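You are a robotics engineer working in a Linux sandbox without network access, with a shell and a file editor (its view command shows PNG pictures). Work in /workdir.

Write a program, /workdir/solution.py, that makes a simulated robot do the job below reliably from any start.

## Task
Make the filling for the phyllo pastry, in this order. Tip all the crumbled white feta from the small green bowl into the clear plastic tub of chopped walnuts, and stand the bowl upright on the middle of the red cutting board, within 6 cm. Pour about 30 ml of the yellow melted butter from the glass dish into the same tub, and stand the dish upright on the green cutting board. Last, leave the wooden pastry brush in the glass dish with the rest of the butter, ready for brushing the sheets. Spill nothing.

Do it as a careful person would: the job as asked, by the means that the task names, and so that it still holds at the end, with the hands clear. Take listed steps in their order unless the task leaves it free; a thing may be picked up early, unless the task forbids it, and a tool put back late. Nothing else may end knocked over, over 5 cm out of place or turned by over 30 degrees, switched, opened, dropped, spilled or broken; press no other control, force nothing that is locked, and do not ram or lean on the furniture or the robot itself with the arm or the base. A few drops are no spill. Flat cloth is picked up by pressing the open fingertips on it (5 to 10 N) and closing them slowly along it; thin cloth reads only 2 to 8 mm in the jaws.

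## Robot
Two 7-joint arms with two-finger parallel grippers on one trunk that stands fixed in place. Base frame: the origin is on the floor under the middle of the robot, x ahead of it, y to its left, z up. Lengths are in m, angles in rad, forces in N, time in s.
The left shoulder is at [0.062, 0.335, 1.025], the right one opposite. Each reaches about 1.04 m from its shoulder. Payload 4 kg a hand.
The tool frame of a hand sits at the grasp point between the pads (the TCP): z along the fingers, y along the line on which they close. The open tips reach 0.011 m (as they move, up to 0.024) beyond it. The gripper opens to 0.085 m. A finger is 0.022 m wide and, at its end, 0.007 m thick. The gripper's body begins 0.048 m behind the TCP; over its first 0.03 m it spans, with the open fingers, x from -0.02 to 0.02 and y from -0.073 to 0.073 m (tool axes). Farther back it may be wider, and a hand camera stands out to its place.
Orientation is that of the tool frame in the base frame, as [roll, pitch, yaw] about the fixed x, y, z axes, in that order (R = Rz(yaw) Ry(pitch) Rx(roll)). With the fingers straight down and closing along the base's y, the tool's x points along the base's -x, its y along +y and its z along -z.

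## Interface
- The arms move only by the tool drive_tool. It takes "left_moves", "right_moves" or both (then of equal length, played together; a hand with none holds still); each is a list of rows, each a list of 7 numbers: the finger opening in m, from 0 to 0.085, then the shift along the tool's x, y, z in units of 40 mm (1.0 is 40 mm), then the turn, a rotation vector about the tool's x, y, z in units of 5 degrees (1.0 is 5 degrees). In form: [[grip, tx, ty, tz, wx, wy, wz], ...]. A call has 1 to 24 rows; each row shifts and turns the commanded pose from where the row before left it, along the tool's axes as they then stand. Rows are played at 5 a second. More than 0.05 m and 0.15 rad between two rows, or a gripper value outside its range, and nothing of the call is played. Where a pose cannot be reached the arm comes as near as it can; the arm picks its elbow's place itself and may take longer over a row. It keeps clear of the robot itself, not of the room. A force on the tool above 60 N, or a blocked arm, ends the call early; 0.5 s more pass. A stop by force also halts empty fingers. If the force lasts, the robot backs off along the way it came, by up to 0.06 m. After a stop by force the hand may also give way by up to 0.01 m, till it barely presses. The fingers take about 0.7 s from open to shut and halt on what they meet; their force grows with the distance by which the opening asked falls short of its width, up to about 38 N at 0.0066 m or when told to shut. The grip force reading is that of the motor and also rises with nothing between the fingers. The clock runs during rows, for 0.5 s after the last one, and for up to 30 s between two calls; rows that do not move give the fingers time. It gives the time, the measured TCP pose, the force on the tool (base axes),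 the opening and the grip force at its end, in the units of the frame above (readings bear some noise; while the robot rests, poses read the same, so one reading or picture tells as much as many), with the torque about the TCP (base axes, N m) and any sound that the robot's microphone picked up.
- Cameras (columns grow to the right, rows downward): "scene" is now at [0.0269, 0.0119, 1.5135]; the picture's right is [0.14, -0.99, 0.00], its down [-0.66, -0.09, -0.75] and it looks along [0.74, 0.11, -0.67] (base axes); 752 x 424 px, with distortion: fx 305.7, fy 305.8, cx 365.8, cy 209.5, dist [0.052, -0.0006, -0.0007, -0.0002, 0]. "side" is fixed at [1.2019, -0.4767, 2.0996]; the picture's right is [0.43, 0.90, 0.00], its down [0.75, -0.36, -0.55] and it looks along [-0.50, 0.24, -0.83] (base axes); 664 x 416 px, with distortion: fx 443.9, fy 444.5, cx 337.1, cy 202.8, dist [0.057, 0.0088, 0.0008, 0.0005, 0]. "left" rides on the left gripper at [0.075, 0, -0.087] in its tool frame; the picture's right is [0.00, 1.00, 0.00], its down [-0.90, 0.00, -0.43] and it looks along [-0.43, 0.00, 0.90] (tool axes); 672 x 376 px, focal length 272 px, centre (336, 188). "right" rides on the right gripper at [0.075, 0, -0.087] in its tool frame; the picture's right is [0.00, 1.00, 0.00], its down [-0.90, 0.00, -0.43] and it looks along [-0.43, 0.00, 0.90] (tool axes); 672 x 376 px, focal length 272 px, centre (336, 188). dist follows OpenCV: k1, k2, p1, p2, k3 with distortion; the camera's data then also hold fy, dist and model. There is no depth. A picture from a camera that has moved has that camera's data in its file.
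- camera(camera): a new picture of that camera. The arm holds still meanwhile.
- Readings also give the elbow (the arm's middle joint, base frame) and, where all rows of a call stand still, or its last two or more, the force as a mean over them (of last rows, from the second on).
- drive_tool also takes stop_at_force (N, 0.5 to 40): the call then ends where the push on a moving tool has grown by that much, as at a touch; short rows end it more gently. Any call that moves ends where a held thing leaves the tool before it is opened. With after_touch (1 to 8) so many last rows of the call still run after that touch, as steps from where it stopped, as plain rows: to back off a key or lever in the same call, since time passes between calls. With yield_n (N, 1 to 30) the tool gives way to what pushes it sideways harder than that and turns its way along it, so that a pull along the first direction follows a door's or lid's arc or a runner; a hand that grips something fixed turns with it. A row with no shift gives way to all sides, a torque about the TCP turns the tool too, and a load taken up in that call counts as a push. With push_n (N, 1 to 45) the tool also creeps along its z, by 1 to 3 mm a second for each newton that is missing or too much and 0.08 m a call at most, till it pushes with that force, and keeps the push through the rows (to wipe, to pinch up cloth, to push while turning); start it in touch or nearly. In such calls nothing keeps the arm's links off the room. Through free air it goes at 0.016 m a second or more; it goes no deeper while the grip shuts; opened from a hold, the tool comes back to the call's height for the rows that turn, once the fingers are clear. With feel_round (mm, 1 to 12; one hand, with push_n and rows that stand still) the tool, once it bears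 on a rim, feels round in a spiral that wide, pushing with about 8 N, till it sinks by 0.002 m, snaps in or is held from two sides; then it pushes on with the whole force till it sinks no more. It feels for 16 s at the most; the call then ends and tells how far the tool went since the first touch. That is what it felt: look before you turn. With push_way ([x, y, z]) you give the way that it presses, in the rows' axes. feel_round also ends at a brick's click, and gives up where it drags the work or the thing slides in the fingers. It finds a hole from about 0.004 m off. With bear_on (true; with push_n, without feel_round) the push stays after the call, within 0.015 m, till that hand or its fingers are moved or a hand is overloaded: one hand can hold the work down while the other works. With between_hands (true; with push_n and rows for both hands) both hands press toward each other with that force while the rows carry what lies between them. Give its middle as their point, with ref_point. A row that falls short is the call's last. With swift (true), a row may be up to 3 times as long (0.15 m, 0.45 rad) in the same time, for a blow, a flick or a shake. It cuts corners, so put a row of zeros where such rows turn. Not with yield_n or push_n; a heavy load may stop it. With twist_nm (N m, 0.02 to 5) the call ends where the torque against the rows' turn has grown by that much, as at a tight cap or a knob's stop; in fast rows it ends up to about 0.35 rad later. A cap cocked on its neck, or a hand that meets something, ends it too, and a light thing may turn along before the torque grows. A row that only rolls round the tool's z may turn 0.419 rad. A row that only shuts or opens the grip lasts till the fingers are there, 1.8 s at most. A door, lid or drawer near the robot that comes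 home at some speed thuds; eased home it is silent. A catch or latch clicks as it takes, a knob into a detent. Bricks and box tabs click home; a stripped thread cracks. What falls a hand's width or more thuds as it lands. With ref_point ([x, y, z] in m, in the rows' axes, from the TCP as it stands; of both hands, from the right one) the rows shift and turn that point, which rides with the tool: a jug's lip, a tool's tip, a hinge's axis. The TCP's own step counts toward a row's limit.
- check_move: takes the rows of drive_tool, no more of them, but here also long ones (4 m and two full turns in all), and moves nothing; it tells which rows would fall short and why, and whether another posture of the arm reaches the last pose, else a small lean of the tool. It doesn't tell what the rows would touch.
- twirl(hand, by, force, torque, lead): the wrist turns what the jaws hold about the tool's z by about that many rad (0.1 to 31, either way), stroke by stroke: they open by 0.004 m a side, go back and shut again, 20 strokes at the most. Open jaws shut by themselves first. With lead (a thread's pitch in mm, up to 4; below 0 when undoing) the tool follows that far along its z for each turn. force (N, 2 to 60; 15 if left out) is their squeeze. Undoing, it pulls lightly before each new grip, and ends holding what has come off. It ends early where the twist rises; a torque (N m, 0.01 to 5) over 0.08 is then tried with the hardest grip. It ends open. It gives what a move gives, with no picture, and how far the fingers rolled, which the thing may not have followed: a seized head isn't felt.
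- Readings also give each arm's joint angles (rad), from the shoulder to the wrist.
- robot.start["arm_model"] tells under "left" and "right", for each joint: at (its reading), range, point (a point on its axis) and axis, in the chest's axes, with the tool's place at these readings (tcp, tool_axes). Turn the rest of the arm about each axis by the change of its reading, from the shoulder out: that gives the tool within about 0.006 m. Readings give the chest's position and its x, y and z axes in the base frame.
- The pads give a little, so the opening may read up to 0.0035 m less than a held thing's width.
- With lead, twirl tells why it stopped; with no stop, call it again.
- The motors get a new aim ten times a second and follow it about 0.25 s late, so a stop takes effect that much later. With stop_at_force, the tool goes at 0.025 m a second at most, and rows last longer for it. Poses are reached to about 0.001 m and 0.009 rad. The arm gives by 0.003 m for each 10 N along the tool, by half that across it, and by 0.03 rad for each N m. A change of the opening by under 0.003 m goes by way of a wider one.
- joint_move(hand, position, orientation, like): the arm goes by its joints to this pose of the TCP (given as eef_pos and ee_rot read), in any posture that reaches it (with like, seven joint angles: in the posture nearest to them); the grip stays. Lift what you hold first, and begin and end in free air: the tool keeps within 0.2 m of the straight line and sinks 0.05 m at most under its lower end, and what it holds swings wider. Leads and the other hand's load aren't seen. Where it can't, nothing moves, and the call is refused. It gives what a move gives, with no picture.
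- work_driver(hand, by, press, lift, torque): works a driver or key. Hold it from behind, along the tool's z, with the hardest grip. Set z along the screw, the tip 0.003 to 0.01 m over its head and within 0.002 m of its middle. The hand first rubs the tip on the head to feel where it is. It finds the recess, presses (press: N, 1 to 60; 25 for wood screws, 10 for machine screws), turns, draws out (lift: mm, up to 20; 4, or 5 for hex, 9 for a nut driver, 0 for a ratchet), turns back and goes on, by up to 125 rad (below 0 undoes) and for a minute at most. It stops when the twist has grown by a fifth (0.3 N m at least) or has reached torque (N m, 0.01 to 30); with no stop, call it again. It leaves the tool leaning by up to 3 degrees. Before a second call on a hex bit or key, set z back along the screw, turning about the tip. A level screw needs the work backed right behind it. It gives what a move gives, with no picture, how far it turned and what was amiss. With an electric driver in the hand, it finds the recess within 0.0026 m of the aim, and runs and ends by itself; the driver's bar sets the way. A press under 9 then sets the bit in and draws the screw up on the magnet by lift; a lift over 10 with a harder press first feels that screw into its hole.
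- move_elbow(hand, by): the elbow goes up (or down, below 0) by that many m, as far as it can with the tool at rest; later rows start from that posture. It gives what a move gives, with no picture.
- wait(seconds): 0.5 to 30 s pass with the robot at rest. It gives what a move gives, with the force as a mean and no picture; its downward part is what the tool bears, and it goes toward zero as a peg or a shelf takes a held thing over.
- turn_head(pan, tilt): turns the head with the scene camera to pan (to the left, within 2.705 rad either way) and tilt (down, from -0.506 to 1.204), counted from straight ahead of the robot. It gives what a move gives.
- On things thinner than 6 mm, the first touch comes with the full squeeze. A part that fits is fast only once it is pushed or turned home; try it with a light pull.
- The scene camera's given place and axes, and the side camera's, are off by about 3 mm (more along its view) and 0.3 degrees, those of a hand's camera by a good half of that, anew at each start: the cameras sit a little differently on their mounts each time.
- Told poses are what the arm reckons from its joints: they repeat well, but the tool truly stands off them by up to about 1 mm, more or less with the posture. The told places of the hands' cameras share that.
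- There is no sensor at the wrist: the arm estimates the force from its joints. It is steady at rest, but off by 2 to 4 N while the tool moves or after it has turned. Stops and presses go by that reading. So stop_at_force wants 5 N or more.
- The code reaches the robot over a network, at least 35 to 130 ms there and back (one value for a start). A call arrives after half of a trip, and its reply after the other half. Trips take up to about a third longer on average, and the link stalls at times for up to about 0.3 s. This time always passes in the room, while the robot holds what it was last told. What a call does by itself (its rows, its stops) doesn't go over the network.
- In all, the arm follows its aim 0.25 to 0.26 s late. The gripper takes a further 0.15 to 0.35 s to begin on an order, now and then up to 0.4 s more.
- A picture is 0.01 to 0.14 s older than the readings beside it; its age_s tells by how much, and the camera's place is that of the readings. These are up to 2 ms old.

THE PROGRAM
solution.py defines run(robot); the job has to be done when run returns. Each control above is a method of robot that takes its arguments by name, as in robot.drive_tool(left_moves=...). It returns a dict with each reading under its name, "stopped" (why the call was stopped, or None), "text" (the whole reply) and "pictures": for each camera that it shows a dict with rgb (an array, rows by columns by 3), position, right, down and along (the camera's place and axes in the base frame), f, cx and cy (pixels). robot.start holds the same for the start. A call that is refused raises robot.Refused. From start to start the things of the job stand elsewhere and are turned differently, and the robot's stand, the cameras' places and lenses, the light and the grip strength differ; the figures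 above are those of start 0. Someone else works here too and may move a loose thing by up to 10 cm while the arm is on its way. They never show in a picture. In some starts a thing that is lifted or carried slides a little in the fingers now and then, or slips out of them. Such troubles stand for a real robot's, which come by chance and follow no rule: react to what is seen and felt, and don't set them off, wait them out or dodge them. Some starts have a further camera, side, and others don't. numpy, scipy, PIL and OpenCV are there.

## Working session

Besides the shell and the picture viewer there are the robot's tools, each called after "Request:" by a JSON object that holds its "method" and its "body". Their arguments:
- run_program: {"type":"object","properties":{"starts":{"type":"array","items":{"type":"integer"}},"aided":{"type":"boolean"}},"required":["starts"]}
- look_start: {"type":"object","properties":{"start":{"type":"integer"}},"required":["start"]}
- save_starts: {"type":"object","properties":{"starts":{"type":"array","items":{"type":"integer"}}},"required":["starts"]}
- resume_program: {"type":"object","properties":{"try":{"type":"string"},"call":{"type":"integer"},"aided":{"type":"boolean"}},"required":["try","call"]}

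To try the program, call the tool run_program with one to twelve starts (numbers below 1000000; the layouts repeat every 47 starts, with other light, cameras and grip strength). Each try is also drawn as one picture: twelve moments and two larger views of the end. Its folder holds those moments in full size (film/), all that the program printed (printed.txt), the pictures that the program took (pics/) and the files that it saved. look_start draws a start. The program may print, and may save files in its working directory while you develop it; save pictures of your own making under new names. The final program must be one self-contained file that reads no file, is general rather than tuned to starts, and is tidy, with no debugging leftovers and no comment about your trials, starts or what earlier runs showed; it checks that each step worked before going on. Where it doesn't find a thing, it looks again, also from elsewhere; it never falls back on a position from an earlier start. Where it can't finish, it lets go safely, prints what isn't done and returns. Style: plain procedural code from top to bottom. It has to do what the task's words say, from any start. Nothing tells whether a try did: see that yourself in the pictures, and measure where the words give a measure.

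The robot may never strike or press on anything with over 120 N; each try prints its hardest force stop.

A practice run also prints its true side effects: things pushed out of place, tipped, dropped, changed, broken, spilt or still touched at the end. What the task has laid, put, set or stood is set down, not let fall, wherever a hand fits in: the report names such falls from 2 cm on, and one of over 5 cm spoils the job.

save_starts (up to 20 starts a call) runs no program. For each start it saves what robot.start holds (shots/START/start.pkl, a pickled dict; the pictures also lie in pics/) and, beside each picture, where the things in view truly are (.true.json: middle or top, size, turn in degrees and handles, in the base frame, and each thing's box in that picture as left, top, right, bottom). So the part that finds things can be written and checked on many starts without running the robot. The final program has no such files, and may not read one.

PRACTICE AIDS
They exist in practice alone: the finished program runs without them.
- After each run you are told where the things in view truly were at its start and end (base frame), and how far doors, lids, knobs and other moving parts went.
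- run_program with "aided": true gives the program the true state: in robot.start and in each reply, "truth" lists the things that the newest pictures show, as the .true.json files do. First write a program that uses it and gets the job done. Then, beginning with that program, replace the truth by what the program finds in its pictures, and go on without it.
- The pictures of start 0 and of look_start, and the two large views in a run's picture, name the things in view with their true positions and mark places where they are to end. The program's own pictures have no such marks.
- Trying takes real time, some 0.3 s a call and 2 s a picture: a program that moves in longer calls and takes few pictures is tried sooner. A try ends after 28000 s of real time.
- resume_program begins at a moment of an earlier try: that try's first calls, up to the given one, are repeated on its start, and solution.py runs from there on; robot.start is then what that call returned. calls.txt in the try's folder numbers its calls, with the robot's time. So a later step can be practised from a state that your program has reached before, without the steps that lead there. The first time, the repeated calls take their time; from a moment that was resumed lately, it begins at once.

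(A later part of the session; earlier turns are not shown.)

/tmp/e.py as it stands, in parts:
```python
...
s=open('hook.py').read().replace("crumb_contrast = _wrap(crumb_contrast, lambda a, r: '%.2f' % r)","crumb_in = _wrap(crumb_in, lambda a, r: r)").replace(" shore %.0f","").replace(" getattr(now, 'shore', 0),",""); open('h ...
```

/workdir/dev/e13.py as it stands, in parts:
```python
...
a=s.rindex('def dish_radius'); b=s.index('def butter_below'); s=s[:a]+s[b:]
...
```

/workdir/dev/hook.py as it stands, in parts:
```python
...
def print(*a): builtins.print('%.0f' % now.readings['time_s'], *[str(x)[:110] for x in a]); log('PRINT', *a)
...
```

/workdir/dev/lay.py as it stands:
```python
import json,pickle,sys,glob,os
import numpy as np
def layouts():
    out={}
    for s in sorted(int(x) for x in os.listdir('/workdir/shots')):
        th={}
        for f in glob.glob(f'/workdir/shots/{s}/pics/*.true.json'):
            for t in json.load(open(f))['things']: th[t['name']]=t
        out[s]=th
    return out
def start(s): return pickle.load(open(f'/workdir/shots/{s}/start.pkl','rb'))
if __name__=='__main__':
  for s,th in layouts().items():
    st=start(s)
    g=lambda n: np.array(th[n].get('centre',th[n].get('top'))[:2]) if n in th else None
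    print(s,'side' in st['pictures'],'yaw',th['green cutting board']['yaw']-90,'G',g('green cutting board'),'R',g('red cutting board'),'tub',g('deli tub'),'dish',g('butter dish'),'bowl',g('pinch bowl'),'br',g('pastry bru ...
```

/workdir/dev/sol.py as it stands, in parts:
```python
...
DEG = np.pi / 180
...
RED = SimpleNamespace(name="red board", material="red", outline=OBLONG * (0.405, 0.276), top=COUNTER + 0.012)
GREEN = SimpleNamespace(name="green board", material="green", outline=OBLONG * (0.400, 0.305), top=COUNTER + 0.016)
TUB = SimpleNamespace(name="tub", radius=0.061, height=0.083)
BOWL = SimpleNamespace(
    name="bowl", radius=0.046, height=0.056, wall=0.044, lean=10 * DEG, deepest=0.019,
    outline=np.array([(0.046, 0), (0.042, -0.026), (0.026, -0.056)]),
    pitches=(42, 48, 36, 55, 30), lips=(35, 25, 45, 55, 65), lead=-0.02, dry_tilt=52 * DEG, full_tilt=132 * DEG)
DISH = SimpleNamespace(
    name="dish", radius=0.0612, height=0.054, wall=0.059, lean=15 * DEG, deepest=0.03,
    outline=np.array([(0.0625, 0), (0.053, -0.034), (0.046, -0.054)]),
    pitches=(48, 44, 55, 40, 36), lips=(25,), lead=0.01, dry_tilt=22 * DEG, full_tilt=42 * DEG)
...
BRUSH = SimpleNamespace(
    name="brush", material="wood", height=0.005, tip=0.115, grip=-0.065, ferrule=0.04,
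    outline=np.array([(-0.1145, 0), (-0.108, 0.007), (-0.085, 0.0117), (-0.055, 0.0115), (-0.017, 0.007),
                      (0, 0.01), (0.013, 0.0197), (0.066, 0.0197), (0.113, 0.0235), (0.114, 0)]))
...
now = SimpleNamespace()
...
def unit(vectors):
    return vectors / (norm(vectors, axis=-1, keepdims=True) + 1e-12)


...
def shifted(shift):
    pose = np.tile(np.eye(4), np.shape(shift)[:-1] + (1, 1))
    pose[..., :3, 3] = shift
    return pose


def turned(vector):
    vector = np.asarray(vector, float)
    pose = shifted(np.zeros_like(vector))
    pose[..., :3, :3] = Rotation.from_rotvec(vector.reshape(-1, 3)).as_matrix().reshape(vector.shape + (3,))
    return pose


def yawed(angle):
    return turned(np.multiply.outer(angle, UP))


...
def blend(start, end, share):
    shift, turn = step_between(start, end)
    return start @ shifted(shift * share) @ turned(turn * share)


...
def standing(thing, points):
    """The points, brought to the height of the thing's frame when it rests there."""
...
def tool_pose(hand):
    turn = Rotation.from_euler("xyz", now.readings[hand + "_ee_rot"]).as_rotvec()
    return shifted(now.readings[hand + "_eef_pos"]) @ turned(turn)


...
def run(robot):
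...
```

```bash
cd /workdir/dev; nproc; cat > emu.py <<'E'
"""Kinematic mock of the robot; vision replaced by truth."""
import sys, builtins, numpy as np
from lay import layouts, start
import sol
from sol import *
np.set_printoptions(precision=2,suppress=True,linewidth=200)
AM=start(1)['arm_model']
def rot(a,t):
    K=np.array([[0,-a[2],a[1]],[a[2],0,-a[0]],[-a[1],a[0],0]]); return np.eye(3)+np.sin(t)*K+(1-np.cos(t))*K@K
M={h:dict(at=np.array(m['at']),ax=unit(np.array(m['axis'])),pt=np.array(m['point'])+[0,0,1.025],tcp=np.array(m['tcp'])+[0,0,1.025],R=Rotation.from_matrix(np.array(m['tool_axes']).T).as_matrix(),lim=np.array(m['range'])) for h,m in AM.items()}
def fk(h,q):
    m=M[h]; R=np.eye(3); t=np.zeros(3); A=[];P=[]
    for i in range(7):
        A.append(R@m['ax'][i]); P.append(R@m['pt'][i]+t)
        r=rot(m['ax'][i],q[i]-m['at'][i]); t=t+R@(m['pt'][i]-r@m['pt'][i]); R=R@r
    T=np.eye(4); T[:3,:3]=R@m['R']; T[:3,3]=R@m['tcp']+t
    return T,np.array(A),np.array(P)
def err(T,G):
    R=G[:3,:3]@T[:3,:3].T; v=np.array([R[2,1]-R[1,2],R[0,2]-R[2,0],R[1,0]-R[0,1]])/2; s=norm(v)
    return np.r_[G[:3,3]-T[:3,3], v/(s+1e-12)*np.arctan2(s,(np.trace(R)-1)/2)]
def ik(h,q,G,it=8):
    lim=M[h]['lim']
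    for _ in range(it):
        T,A,P=fk(h,q); e=err(T,G)
        if norm(e)<2e-4: break
        J=np.vstack([np.cross(A,T[:3,3]-P).T,0.3*A.T]); e[3:]*=0.3; e*=min(1,0.05/norm(e))
        for _ in range(3):
            d=J.T@np.linalg.solve(J@J.T+1e-4*np.eye(6),e)
            out=((q+d<lim[:,0])&(q<=lim[:,0]+1e-6))|((q+d>lim[:,1])&(q>=lim[:,1]-1e-6))
            if not out.any(): break
            J[:,out]=0
        q=np.clip(q+d,lim[:,0],lim[:,1])
    return q
class Mock:
    class Refused(Exception): pass
    def __init__(s,st,verbose):
        s.q={h:np.array(st[h+'_joint angles']) for h in M}; s.w={h:0.085 for h in M}; s.v=verbose; s.t=0; s.low=9; s.j3=0; s.short=0; s.n={}; s.gap=9;s.body=9
        s.start=s.read()
    def read(s,name=None,h=None):
        r={'stopped':None,'text':'','head pan, tilt':[0,0],'time_s':s.t}
        for k in M:
            T,A,P=fk(k,s.q[k]); r[k+'_eef_pos']=T[:3,3]; r[k+'_ee_rot']=Rotation.from_matrix(T[:3,:3]).as_euler('xyz'); r[k+'_joint angles']=list(s.q[k]); r[k+'_elbow']=P[3]; r[k+'_gripper_width']=s.w[k]
        if name:
            s.n[name]=s.n.get(name,0)+1
            if s.v: builtins.print('%5.0f'%s.t,name,h[0],r[h+'_eef_pos'],np.round(s.q[h],1),'el %.2f'%r[h+'_elbow'][2],now.held.name if now.held else '')
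        return r
    def play(s,h,rows,real):
        q=s.q[h]; T=fk(h,q)[0]; ok=True
        for row in rows:
            G=T@shifted(np.array(row[1:4])*0.04)@turned(np.array(row[4:])*5*DEG)
            n=int(max(norm(row[1:4])*0.04/0.05,norm(row[4:])*5*DEG/0.15))+1
            if real and n>1: raise s.Refused('row too long')
            for k in range(n):
                g=blend(T,G,(k+1)/n); q=ik(h,q,g); F,A,P=fk(h,q); e=err(F,g)
                if norm(e[:3])>0.005 or norm(e[3:])>0.03: ok=False
                if real and s.t>1:
                    s.low=min(s.low,P[3,2]); s.j3=max(s.j3,abs(q[2]))
                    pts=np.vstack([np.linspace(P[1],P[3],12),np.linspace(P[3],P[5],8)])
                    for v in (TUB,BOWL,DISH):
                        if v is not now.held:
                            o=pts-TRUE[v.name][:3,3]; s.gap=min(s.gap,(np.hypot(np.maximum(0,norm(o[:,:2],axis=1)-v.radius),np.maximum(0,o[:,2]))-0.05).min())
                    pts=np.vstack([pts[4:],np.linspace(P[5],F[:3,3],8)]); s.body=min(s.body,norm(pts[:,:2]-[-0.03,0],axis=1).min())
            T=G
            if not ok and not real: break
        return q,ok
    def drive_tool(s,left_moves=None,right_moves=None,stop_at_force=None):
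        h='left' if left_moves else 'right'; rows=left_moves or right_moves
        if len(rows)>24: raise s.Refused('rows')
        s.q[h],ok=s.play(h,rows,True); s.short+=not ok; s.w[h]=rows[-1][0] or 0.013; s.t+=len(rows)/5+0.6
        return s.read('drive',h)
    def check_move(s,left_moves=None,right_moves=None):
        h='left' if left_moves else 'right'; assert len(left_moves or right_moves)<=24
        ok=s.play(h,left_moves or right_moves,False)[1]; s.n['chkfail']=s.n.get('chkfail',0)+(not ok)
        return {'text':'every row is in reach' if ok else ''}
    def wait(s,seconds): s.t+=seconds; return s.read()
    def null(s,h,q,G,grad):
        T,A,P=fk(h,q); J=np.vstack([np.cross(A,T[:3,3]-P).T,A.T]); n=np.linalg.svd(J)[2][-1]
        return ik(h,np.clip(q+0.04*n*np.sign(n@grad(q,A,P)),*M[h]['lim'].T),G)
    def joint_move(s,hand,position,orientation,like):
        G=shifted(position)@turned(Rotation.from_euler('xyz',orientation).as_rotvec()); like=np.array(like,float); q=ik(hand,like,G,200)
        for _ in range(60): q=s.null(hand,q,G,lambda q,A,P: like-q)
        if norm(err(fk(hand,q)[0],G))>0.01: raise s.Refused('joint_move')
        s.q[hand]=q; s.t+=6*(s.t>0); return s.read('joint',hand)
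    def move_elbow(s,hand,by):
        q=s.q[hand]; G,_,P=fk(hand,q); z0=z=P[3,2]
        for _ in range(80):
            q2=s.null(hand,q,G,lambda q,A,P: by*np.r_[np.cross(A[:3],P[3]-P[:3])[:,2],0,0,0,0]); z2=fk(hand,q2)[2][3,2]
            if (z2-z)*np.sign(by)<1e-4 or abs(z2-z0)>abs(by): break
            q,z=q2,z2
        s.q[hand]=q; s.t+=2; return s.read('elbow',hand)
TRUE={}
def setup(th,rng=None):
    c=lambda n: np.array(th[n].get('centre',th[n].get('top')))
    now.poses={}
    TRUE[RED.name]=now.poses[RED.name]=shifted(c('red cutting board'))@yawed(th['red cutting board']['yaw']*DEG)@shifted([0.02,0,0])
    TRUE[GREEN.name]=now.poses[GREEN.name]=shifted(c('green cutting board'))@yawed(th['green cutting board']['yaw']*DEG)@shifted([0.012,0,0])
    for v,n in ((TUB,'deli tub'),(BOWL,'pinch bowl'),(DISH,'butter dish'),(BRUSH,'pastry brush')):
        TRUE[v.name]=shifted(standing(v,c(n)+(rng.uniform(-0.05,0.05,3) if rng and v is TUB else 0)))@yawed(th[n]['yaw']*DEG*(v is BRUSH))
def seen(picture,thing,near,reach):
    if thing is now.held or norm((TRUE[thing.name][:3,3]-near)[:2])>reach*1.2: return False
    now.poses[thing.name]=TRUE[thing.name]; return True
sol.recognise=sol.glimpse=seen
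sol.take_picture=sol.head_picture=lambda c:{'a':1}
sol.recognise_board=lambda p,b: now.poses.__setitem__(b.name,TRUE[b.name])
sol.check_hold=lambda h,v:({'a':1},True)
sol.past_load=lambda h,p:p
sol.crumb_in=lambda *a:False
sol.outline_likeness=lambda *a:np.ones(1)
sol.measure_butter=lambda h: 90 if now.butter_at_first else 120
_sf=sol.set_fingers
def sf(hand,opening):
    if opening and now.held:
        T=tool_pose(hand)@inv(now.hold); TRUE[now.held.name]=T if now.held is BRUSH else shifted(standing(now.held,T[:3,3]))
    return _sf(hand,opening)
sol.set_fingers=sf
L=layouts()
def go(a,verbose=False):
    n,_,seed=a.partition(':'); n=int(n)
    setup(L[n],seed and np.random.default_rng(int(seed)+100*n)); r=Mock(start(n),verbose); msgs=[]
    sol.print=lambda m:(msgs.append(m[9:50]),verbose and builtins.print(m))
    tub=TRUE['tub'][:2,3].copy(); sol.run(r)
    return '%5s tub %s t %3.0f low %.2f j3 %.1f gap %.2f body %.2f short %d joint %d elbow %d chk %d %s'%(a,tub,r.t,r.low,r.j3,r.gap,r.body,r.short,r.n['joint'],r.n.get('elbow',0),r.n['chkfail'],msgs or '')
if __name__=='__main__':
    if sys.argv[1]=='-v': builtins.print(go(sys.argv[2],True))
    else:
        from multiprocessing import Pool
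        with Pool() as p:
            for x in p.imap(go,sys.argv[1:]): builtins.print(x,flush=True)
E
export OMP_NUM_THREADS=1; time python3 emu.py -v 10 | head -75
```

```text
2
    0 joint l [0.36 0.66 1.25] [-0.8  0.  -0.   1.3 -0.   1.4  0. ] el 1.45 
    2 drive r [ 0.37 -0.34  1.2 ] [ 1.9 -0.4  1.2  1.4  0.4  1.9  2.6] el 1.41 
    8 joint r [ 0.36 -0.66  1.25] [-0.   0.   0.8  1.3 -0.   1.4  0. ] el 1.45 
   12 drive l [0.48 0.09 1.08] [-0.2  0.  -0.7  1.9  0.1  0.6 -0.1] el 1.45 
   15 drive l [0.48 0.01 1.03] [ 0.2  0.7 -0.9  1.2  0.5  1.5  1.2] el 1.35 
   18 drive l [0.48 0.01 0.98] [ 0.2  0.7 -0.9  1.3  0.6  1.4  1.1] el 1.34 
   18 drive l [0.48 0.01 0.98] [ 0.2  0.7 -0.9  1.3  0.6  1.4  1.1] el 1.34 
   21 drive l [0.48 0.01 1.03] [ 0.2  0.7 -0.9  1.2  0.5  1.5  1.2] el 1.35 brush
   23 drive l [ 0.36 -0.02  1.02] [ 0.3  0.5 -0.8  1.5  0.4  1.3  0.5] el 1.39 brush
   25 drive l [ 0.36 -0.02  0.99] [ 0.3  0.5 -0.8  1.5  0.4  1.3  0.5] el 1.39 brush
   27 drive l [ 0.36 -0.02  0.98] [ 0.3  0.5 -0.8  1.5  0.4  1.2  0.5] el 1.39 brush
   28 drive l [ 0.36 -0.02  0.98] [ 0.3  0.5 -0.8  1.5  0.4  1.2  0.5] el 1.39 brush
   30 drive l [ 0.36 -0.02  1.06] [ 0.3  0.5 -0.9  1.3  0.4  1.5  0.5] el 1.40 
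   33 drive l [0.34 0.07 1.08] [-0.1 -0.2 -0.7  2.  -0.3  0.8  0.4] el 1.43 
   35 drive l [0.32 0.38 1.15] [-0.5 -0.4 -0.2  1.9 -0.2  1.2  0.2] el 1.40 
   38 drive l [0.68 0.18 1.25] [-0.   0.4 -0.6  0.9  0.3  1.3 -0.2] el 1.41 
   41 drive l [ 0.83 -0.03  1.1 ] [ 0.3  0.8 -0.5  0.8  0.6  0.7 -0.3] el 1.31 
   43 drive l [ 0.84 -0.08  1.05] [ 0.2  1.  -0.7  0.7  0.6  0.7  0.2] el 1.25 
   45 drive l [ 0.87 -0.09  1.  ] [ 0.3  1.1 -0.7  0.6  0.6  0.7  0.3] el 1.21 
   46 drive l [ 0.87 -0.09  1.  ] [ 0.3  1.1 -0.7  0.6  0.6  0.7  0.3] el 1.21 
   48 drive l [ 0.86 -0.09  1.02] [ 0.3  1.1 -0.7  0.6  0.6  0.7  0.2] el 1.22 bowl
   51 drive l [ 0.82 -0.07  1.11] [ 0.2  0.9 -0.7  0.7  0.6  0.8  0.2] el 1.28 bowl
   56 drive l [0.23 0.32 1.11] [ 1.1 -0.  -0.   2.   0.5  1.8 -2.3] el 1.45 bowl
   58 drive l [0.41 0.3  1.1 ] [ 0.8  0.3  0.2  1.7  0.7  1.6 -1.9] el 1.43 bowl
   63 drive l [0.4  0.33 1.13] [ 0.6 -0.2  0.5  1.9  0.2  1.2 -1.5] el 1.43 bowl
   67 drive l [0.38 0.38 1.12] [ 0.9 -0.6  1.2  2.  -0.3  1.  -1. ] el 1.37 bowl
   72 drive l [0.37 0.42 1.1 ] [ 1.1 -1.2  1.6  2.1 -0.4  1.  -0.8] el 1.17 bowl
   78 drive l [0.41 0.3  1.12] [ 0.8  0.2  0.1  1.7  0.7  1.7 -1.9] el 1.43 bowl
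   82 drive l [ 0.48 -0.01  1.04] [ 1.   0.5 -0.2  1.7  1.   1.2 -1.7] el 1.40 bowl
   84 drive l [ 0.48 -0.01  1.03] [ 1.   0.5 -0.2  1.7  1.1  1.2 -1.8] el 1.40 bowl
   87 drive l [ 0.48 -0.01  1.  ] [ 1.   0.5 -0.2  1.7  1.1  1.1 -1.8] el 1.39 bowl
   88 drive l [ 0.48 -0.01  1.  ] [ 1.   0.5 -0.2  1.7  1.1  1.1 -1.8] el 1.39 bowl
   90 drive l [ 0.45 -0.03  1.05] [ 1.1  0.4 -0.2  1.6  1.   1.3 -1.7] el 1.41 
   92 drive l [0.41 0.05 1.12] [ 0.8 -0.1 -0.2  2.   0.7  0.7 -1.2] el 1.44 
   94 drive l [0.44 0.09 1.12] [ 1.  -0.1  0.7  2.  -0.6  0.7  1.1] el 1.44 
   97 drive l [0.32 0.38 1.15] [ 0.2 -0.5  0.2  1.9  0.2  1.2 -0.2] el 1.40 
  100 drive l [0.68 0.18 1.25] [ 0.4  0.4  0.3  0.9 -0.1  1.3  0.1] el 1.41 
  102 drive l [0.84 0.24 1.11] [ 0.2  0.7  0.3  0.9 -0.2  0.9  0.1] el 1.35 
  104 drive l [0.84 0.28 1.04] [ 0.5  0.8  0.6  1.1 -0.2  0.6 -0.6] el 1.33 
  107 drive l [0.87 0.28 0.99] [ 0.4  0.9  0.6  1.1 -0.3  0.6 -0.6] el 1.30 
  107 drive l [0.87 0.28 0.99] [ 0.4  0.9  0.6  1.1 -0.3  0.6 -0.6] el 1.30 
  109 drive l [0.87 0.28 1.01] [ 0.4  0.8  0.6  1.  -0.3  0.6 -0.6] el 1.30 dish
  112 drive l [0.87 0.28 1.09] [ 0.4  0.8  0.6  0.9 -0.2  0.8 -0.6] el 1.32 dish
  117 drive l [0.58 0.47 1.11] [-0.7  0.3 -0.1  1.6 -0.8  1.   1.1] el 1.43 dish
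  121 drive l [0.23 0.39 1.13] [-1.2 -0.1  0.1  2.  -0.5  1.8  2. ] el 1.44 dish
  124 drive l [0.38 0.48 1.09] [-1.   0.2 -0.   1.8 -0.7  1.5  1.7] el 1.44 dish
  126 drive l [0.38 0.48 1.13] [-1.  -0.1 -0.1  1.8 -0.6  1.3  1.6] el 1.44 dish
  130 drive l [0.38 0.47 1.14] [-1.  -0.2 -0.1  1.9 -0.5  1.1  1.6] el 1.44 dish
  136 drive l [0.38 0.48 1.09] [-1.   0.2  0.   1.8 -0.7  1.5  1.7] el 1.44 dish
  140 drive l [0.6  0.73 1.04] [-0.9  0.7  0.1  1.2 -0.9  1.2  1.2] el 1.35 dish
  142 drive l [0.6  0.73 1.02] [-0.9  0.7  0.1  1.2 -0.9  1.1  1.2] el 1.34 dish
  145 drive l [0.6  0.73 1.  ] [-0.9  0.7  0.1  1.2 -0.9  1.1  1.3] el 1.34 dish
  146 drive l [0.6  0.73 1.  ] [-0.9  0.7  0.1  1.2 -0.9  1.1  1.3] el 1.34 dish
  148 drive l [0.58 0.75 1.05] [-0.9  0.7  0.1  1.2 -0.9  1.2  1.2] el 1.35 
  153 drive l [0.34 0.07 1.08] [ 0.3 -0.2 -0.4  2.  -0.2  0.8  0.2] el 1.44 
  156 drive l [ 0.36 -0.01  1.03] [ 0.4  0.3 -0.4  1.6 -0.1  1.1  1. ] el 1.43 
  158 drive l [ 0.36 -0.01  0.98] [ 0.4  0.3 -0.4  1.7 -0.1  0.9  1. ] el 1.42 
  159 drive l [ 0.36 -0.01  0.98] [ 0.4  0.3 -0.4  1.7 -0.1  0.9  1. ] el 1.42 
  161 drive l [ 0.36 -0.01  1.03] [ 0.4  0.3 -0.4  1.6 -0.1  1.1  1. ] el 1.43 brush
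  165 drive l [0.57 0.26 1.11] [ 0.1  0.3 -0.   1.3 -0.1  1.3  0.4] el 1.43 brush
  168 drive l [0.49 0.69 1.12] [-0.4  0.4  0.5  1.1 -0.1  1.4 -0.3] el 1.41 brush
  171 drive l [0.67 0.79 1.15] [-0.2  0.6  0.6  1.   0.   0.8 -0.5] el 1.36 brush
  173 drive l [0.66 0.77 1.1 ] [-0.1  0.6  0.7  1.3  0.1  0.5 -0.6] el 1.36 brush
  175 drive l [0.66 0.77 1.07] [-0.2  0.7  0.5  1.2  0.   0.7 -0.5] el 1.36 brush
  176 drive l [0.66 0.77 1.07] [-0.2  0.7  0.5  1.2  0.   0.7 -0.5] el 1.36 brush
  178 drive l [0.64 0.74 1.14] [-0.2  0.6  0.6  1.1  0.1  0.9 -0.5] el 1.38 
  180 drive l [0.56 0.54 1.17] [ 0.9  0.5  1.2  1.6  0.7  0.9 -1.5] el 1.40 
  183 drive l [0.36 0.66 1.25] [ 0.2  0.   1.   1.3 -0.   1.4  0. ] el 1.45 
   10 tub [0.35 0.38] t 183 low 1.17 j3 1.6 gap 0.08 body 0.22 short 0 joint 2 elbow 0 chk 0 
real	0m2.546s
user	0m2.377s
sys	0m0.108s
```

```bash
cd /workdir/dev; export OMP_NUM_THREADS=1; cat > all.sh <<'E'
#!/bin/bash
export OMP_NUM_THREADS=1
python3 emu.py $(seq 0 34) $(for l in 1 5 10 22 15 30; do for s in 1 2 3 4 5 6; do echo $l:$s; done; done) > emu.out
awk '{low=$0; sub(/.*low /,"",low); j=$0; sub(/.*j3 /,"",j); g=$0; sub(/.*gap /,"",g);b=$0; sub(/.*body /,"",b)} low+0<1.15 || j+0>1.9 || g+0<0.04 || b+0<0.18 || !/short 0/ || /\[.[a-z ]+[a-z]/' emu.out | cut -c1-220
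E
chmod +x all.sh; time ./all.sh
```

```text
    1 tub [0.33 0.47] t 277 low 1.18 j3 3.1 gap 0.07 body 0.08 short 0 joint 2 elbow 13 chk 206 ['the arm cannot take the bowl where it has', 'the arm cannot take the bowl where it has', 'the arm cannot take the bowl whe
    2 tub [0.55 0.16] t 170 low 1.17 j3 1.5 gap 0.10 body 0.03 short 0 joint 2 elbow 0 chk 0 
    3 tub [0.45 0.2 ] t 168 low 1.23 j3 2.1 gap 0.16 body 0.05 short 0 joint 2 elbow 0 chk 0 
    4 tub [0.5  0.05] t 171 low 1.22 j3 1.6 gap 0.16 body 0.09 short 0 joint 2 elbow 0 chk 0 
    5 tub [0.43 0.38] t 178 low 1.14 j3 2.3 gap 0.07 body 0.22 short 0 joint 2 elbow 0 chk 0 
    6 tub [0.5  0.05] t 170 low 1.28 j3 1.6 gap 0.18 body 0.06 short 0 joint 2 elbow 0 chk 0 
    7 tub [0.46 0.13] t 150 low 1.18 j3 1.3 gap 0.10 body 0.04 short 0 joint 2 elbow 0 chk 0 
    8 tub [0.54 0.11] t 171 low 1.17 j3 1.5 gap 0.10 body 0.06 short 0 joint 2 elbow 0 chk 0 
    9 tub [0.55 0.05] t 178 low 1.17 j3 3.1 gap 0.13 body 0.24 short 0 joint 2 elbow 0 chk 0 
   11 tub [0.51 0.12] t 171 low 1.21 j3 1.2 gap 0.13 body 0.07 short 0 joint 2 elbow 0 chk 0 
   12 tub [0.55 0.1 ] t 174 low 1.26 j3 2.8 gap 0.15 body 0.20 short 0 joint 2 elbow 0 chk 0 
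   13 tub [0.51 0.08] t 173 low 1.14 j3 3.0 gap 0.14 body 0.09 short 0 joint 2 elbow 0 chk 0 
   14 tub [0.51 0.13] t 192 low 1.08 j3 2.0 gap 0.11 body 0.17 short 0 joint 2 elbow 0 chk 0 
   15 tub [ 0.46 -0.28] t 185 low 1.18 j3 3.1 gap 0.11 body 0.06 short 0 joint 2 elbow 0 chk 0 
   16 tub [0.45 0.26] t 186 low 1.18 j3 0.9 gap 0.08 body 0.07 short 0 joint 2 elbow 0 chk 0 
   17 tub [0.54 0.27] t 169 low 1.20 j3 1.3 gap 0.14 body 0.10 short 0 joint 2 elbow 0 chk 0 
   18 tub [0.5  0.05] t 169 low 1.26 j3 1.6 gap 0.16 body 0.05 short 0 joint 2 elbow 0 chk 0 
   19 tub [0.55 0.05] t 178 low 1.18 j3 3.1 gap 0.10 body 0.24 short 0 joint 2 elbow 0 chk 0 
   20 tub [0.52 0.05] t 196 low 1.24 j3 1.5 gap 0.14 body 0.05 short 0 joint 2 elbow 0 chk 0 
   21 tub [0.47 0.08] t 171 low 1.22 j3 2.0 gap 0.14 body 0.02 short 0 joint 2 elbow 0 chk 0 
   22 tub [0.39 0.34] t 185 low 1.20 j3 2.6 gap 0.08 body 0.18 short 0 joint 2 elbow 0 chk 0 
   23 tub [0.45 0.18] t 188 low 1.20 j3 1.3 gap 0.13 body 0.05 short 0 joint 2 elbow 0 chk 0 
   24 tub [0.6  0.05] t 168 low 1.18 j3 1.3 gap 0.13 body 0.13 short 0 joint 2 elbow 0 chk 0 
   25 tub [0.6  0.05] t 168 low 1.28 j3 1.4 gap 0.14 body 0.12 short 0 joint 2 elbow 0 chk 0 
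   26 tub [0.45 0.17] t 171 low 1.26 j3 2.2 gap 0.16 body 0.04 short 0 joint 2 elbow 0 chk 0 
   27 tub [0.6  0.05] t 199 low 1.19 j3 1.3 gap 0.13 body 0.12 short 0 joint 2 elbow 0 chk 0 
   28 tub [0.46 0.18] t 185 low 1.18 j3 2.2 gap 0.09 body 0.08 short 0 joint 2 elbow 0 chk 0 
   29 tub [0.5  0.15] t 202 low 1.17 j3 1.3 gap 0.11 body 0.06 short 0 joint 2 elbow 0 chk 0 
   30 tub [ 0.47 -0.25] t 187 low 1.18 j3 3.0 gap 0.11 body 0.04 short 0 joint 2 elbow 0 chk 0 
   31 tub [0.6 0.1] t 167 low 1.21 j3 1.6 gap 0.13 body 0.11 short 0 joint 2 elbow 0 chk 0 
   32 tub [0.5  0.11] t 172 low 1.17 j3 2.0 gap 0.11 body 0.04 short 0 joint 2 elbow 0 chk 0 
   33 tub [0.55 0.  ] t 191 low 1.13 j3 3.1 gap 0.11 body 0.15 short 0 joint 2 elbow 0 chk 0 
   34 tub [0.5  0.27] t 199 low 1.14 j3 2.1 gap 0.05 body 0.08 short 0 joint 2 elbow 0 chk 0 
  1:1 tub [0.37 0.45] t 230 low 0.99 j3 3.1 gap -0.05 body 0.08 short 0 joint 2 elbow 2 chk 90 ['the arm cannot take the bowl where it has']
  1:2 tub [0.29 0.48] t 174 low 1.25 j3 1.8 gap 0.08 body 0.17 short 11 joint 2 elbow 20 chk 567 ['the arm cannot take the bowl where it has', 'the left hand fell short', 'the arm cannot take the bowl where it has', 'the
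  1:3 tub [0.31 0.44] t 299 low 0.94 j3 3.1 gap -0.05 body 0.14 short 0 joint 2 elbow 12 chk 206 ['the arm cannot take the bowl where it has', 'the arm cannot take the bowl where it has', 'the arm cannot take the bowl wh
  1:4 tub [0.36 0.49] t 178 low 1.24 j3 2.3 gap 0.15 body 0.21 short 0 joint 2 elbow 0 chk 5 
  1:5 tub [0.34 0.52] t 275 low 1.17 j3 3.1 gap 0.06 body 0.07 short 0 joint 2 elbow 12 chk 174 ['the arm cannot take the bowl where it has', 'the arm cannot take the bowl where it has', 'the arm cannot take the bowl whe
  1:6 tub [0.37 0.42] t 179 low 1.20 j3 2.5 gap 0.09 body 0.22 short 0 joint 2 elbow 0 chk 11 
  5:1 tub [0.48 0.4 ] t 179 low 1.14 j3 2.0 gap 0.10 body 0.22 short 0 joint 2 elbow 0 chk 0 
  5:2 tub [0.4  0.37] t 206 low 1.10 j3 2.6 gap 0.07 body 0.11 short 0 joint 2 elbow 2 chk 27 ['the arm cannot take the brush where it ha']
  5:3 tub [0.42 0.36] t 183 low 1.11 j3 2.4 gap 0.08 body 0.17 short 0 joint 2 elbow 0 chk 0 
  5:4 tub [0.38 0.34] t 181 low 1.09 j3 2.8 gap 0.05 body 0.21 short 0 joint 2 elbow 0 chk 15 
  5:5 tub [0.47 0.4 ] t 191 low 1.13 j3 2.3 gap 0.10 body 0.25 short 0 joint 3 elbow 0 chk 1 
  5:6 tub [0.41 0.37] t 181 low 1.10 j3 2.5 gap 0.08 body 0.19 short 0 joint 2 elbow 0 chk 0 
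 10:2 tub [0.34 0.37] t 180 low 1.13 j3 1.5 gap 0.06 body 0.22 short 0 joint 2 elbow 0 chk 17 
 10:3 tub [0.32 0.36] t 183 low 1.09 j3 1.4 gap 0.05 body 0.20 short 0 joint 2 elbow 0 chk 0 
 10:4 tub [0.3  0.35] t 503 low 1.12 j3 3.1 gap 0.01 body 0.01 short 2 joint 4 elbow 18 chk 369 ['the arm cannot take the bowl where it has', 'the arm cannot take the dish where it has', 'the arm cannot take the dish whe
 10:5 tub [0.31 0.43] t 321 low 1.02 j3 1.8 gap 0.06 body 0.11 short 0 joint 2 elbow 6 chk 147 ['the arm cannot take the bowl where it has', 'the arm cannot take the dish where it has', 'the arm cannot take the dish wher
 10:6 tub [0.33 0.39] t 378 low 1.22 j3 2.9 gap 0.06 body 0.11 short 0 joint 2 elbow 12 chk 243 ['the arm cannot take the brush where it ha', 'the arm cannot take the brush where it ha', 'the arm cannot take the brush wh
 22:1 tub [0.41 0.31] t 178 low 1.20 j3 1.1 gap 0.12 body 0.06 short 0 joint 2 elbow 0 chk 0 
 22:2 tub [0.41 0.37] t 185 low 1.20 j3 2.9 gap 0.10 body 0.23 short 0 joint 2 elbow 0 chk 0 
 22:3 tub [0.37 0.34] t 186 low 1.20 j3 3.1 gap 0.07 body 0.22 short 0 joint 2 elbow 0 chk 0 
 22:4 tub [0.42 0.39] t 183 low 1.11 j3 1.5 gap 0.11 body 0.21 short 0 joint 2 elbow 0 chk 0 
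 22:5 tub [0.38 0.37] t 184 low 1.13 j3 1.5 gap 0.09 body 0.21 short 0 joint 2 elbow 0 chk 0 
 22:6 tub [0.4  0.38] t 184 low 1.06 j3 1.4 gap 0.10 body 0.21 short 0 joint 2 elbow 0 chk 0 
 15:1 tub [ 0.42 -0.23] t 186 low 1.01 j3 3.0 gap 0.04 body 0.05 short 0 joint 2 elbow 0 chk 4 
 15:2 tub [ 0.47 -0.27] t 185 low 1.18 j3 3.1 gap 0.11 body 0.06 short 0 joint 2 elbow 0 chk 0 
 15:3 tub [ 0.5  -0.26] t 184 low 1.04 j3 3.1 gap 0.06 body 0.07 short 0 joint 2 elbow 0 chk 2 
 15:4 tub [ 0.46 -0.28] t 185 low 1.18 j3 3.1 gap 0.11 body 0.06 short 0 joint 2 elbow 0 chk 0 
 15:5 tub [ 0.5  -0.27] t 183 low 1.18 j3 2.6 gap 0.09 body 0.03 short 0 joint 2 elbow 0 chk 0 
 15:6 tub [ 0.41 -0.23] t 186 low 1.01 j3 3.1 gap 0.04 body 0.06 short 0 joint 2 elbow 0 chk 4 
 30:1 tub [ 0.51 -0.21] t 188 low 1.06 j3 2.5 gap 0.06 body 0.05 short 0 joint 2 elbow 0 chk 3 
 30:2 tub [ 0.43 -0.24] t 189 low 1.18 j3 3.1 gap 0.11 body 0.04 short 0 joint 2 elbow 0 chk 0 
 30:3 tub [ 0.43 -0.21] t 189 low 1.02 j3 3.0 gap 0.04 body 0.03 short 0 joint 2 elbow 0 chk 4 
 30:4 tub [ 0.5 -0.2] t 188 low 1.00 j3 3.0 gap 0.04 body 0.06 short 0 joint 2 elbow 0 chk 3 
 30:5 tub [ 0.43 -0.2 ] t 191 low 1.18 j3 3.1 gap 0.11 body 0.03 short 0 joint 2 elbow 0 chk 0 
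 30:6 tub [ 0.42 -0.27] t 187 low 1.18 j3 3.0 gap 0.11 body 0.04 short 0 joint 2 elbow 0 chk 0 
real	1m32.124s
user	3m0.743s
sys	0m0.759s
```

```bash
cd /workdir/dev; export OMP_NUM_THREADS=1; sed -i "s/now.held.name if now.held else '')/now.held.name if now.held else '','body %.2f'%s.body)/" emu.py; python3 emu.py -v 2 | awk '{if ($NF!=p) {print l; print}; p=$NF; l=$0}' | head -30
```

```text
    0 joint l [0.36 0.66 1.25] [-0.8  0.  -0.   1.3 -0.   1.4  0. ] el 1.45  body 9.00
    4 drive r [ 0.61 -0.23  1.08] [ 0.5  0.2  0.4  1.7 -0.2  0.6  0.1] el 1.44  body 9.00
    6 drive r [ 0.72 -0.22  1.03] [ 0.5  0.6  0.5  1.3 -0.2  0.8 -0.2] el 1.38  body 0.34
   11 drive r [ 0.72 -0.22  1.03] [ 0.5  0.6  0.5  1.3 -0.2  0.8 -0.2] el 1.38 brush body 0.34
   14 drive r [ 0.75 -0.07  1.02] [ 0.6  0.7  0.4  1.  -0.2  0.9 -0.2] el 1.33 brush body 0.33
   22 drive r [ 0.65 -0.1   1.08] [ 0.6  0.4  0.3  1.5 -0.2  0.7  0.1] el 1.42  body 0.33
   24 drive r [0.51 0.12 1.15] [ 0.9  0.4  0.2  1.3 -0.1  0.9  0.1] el 1.42  body 0.29
   52 drive r [0.61 0.13 1.13] [ 0.6  0.5 -0.1  1.2  0.2  0.7  0.9] el 1.39 bowl body 0.29
   56 drive r [0.56 0.16 1.13] [1.4 0.5 0.6 1.5 1.2 0.5 0.1] el 1.38 bowl body 0.17
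   56 drive r [0.56 0.16 1.13] [1.4 0.5 0.6 1.5 1.2 0.5 0.1] el 1.38 bowl body 0.17
   61 drive r [0.52 0.19 1.11] [ 1.8  1.   0.9  1.7  1.7  0.9 -0.5] el 1.26 bowl body 0.03
  170 drive l [0.36 0.66 1.25] [ 0.5  0.   1.4  1.3 -0.   1.4  0. ] el 1.45  body 0.03
    2 tub [0.55 0.16] t 170 low 1.17 j3 1.5 gap 0.10 body 0.03 short 0 joint 2 elbow 0 chk 0 
```

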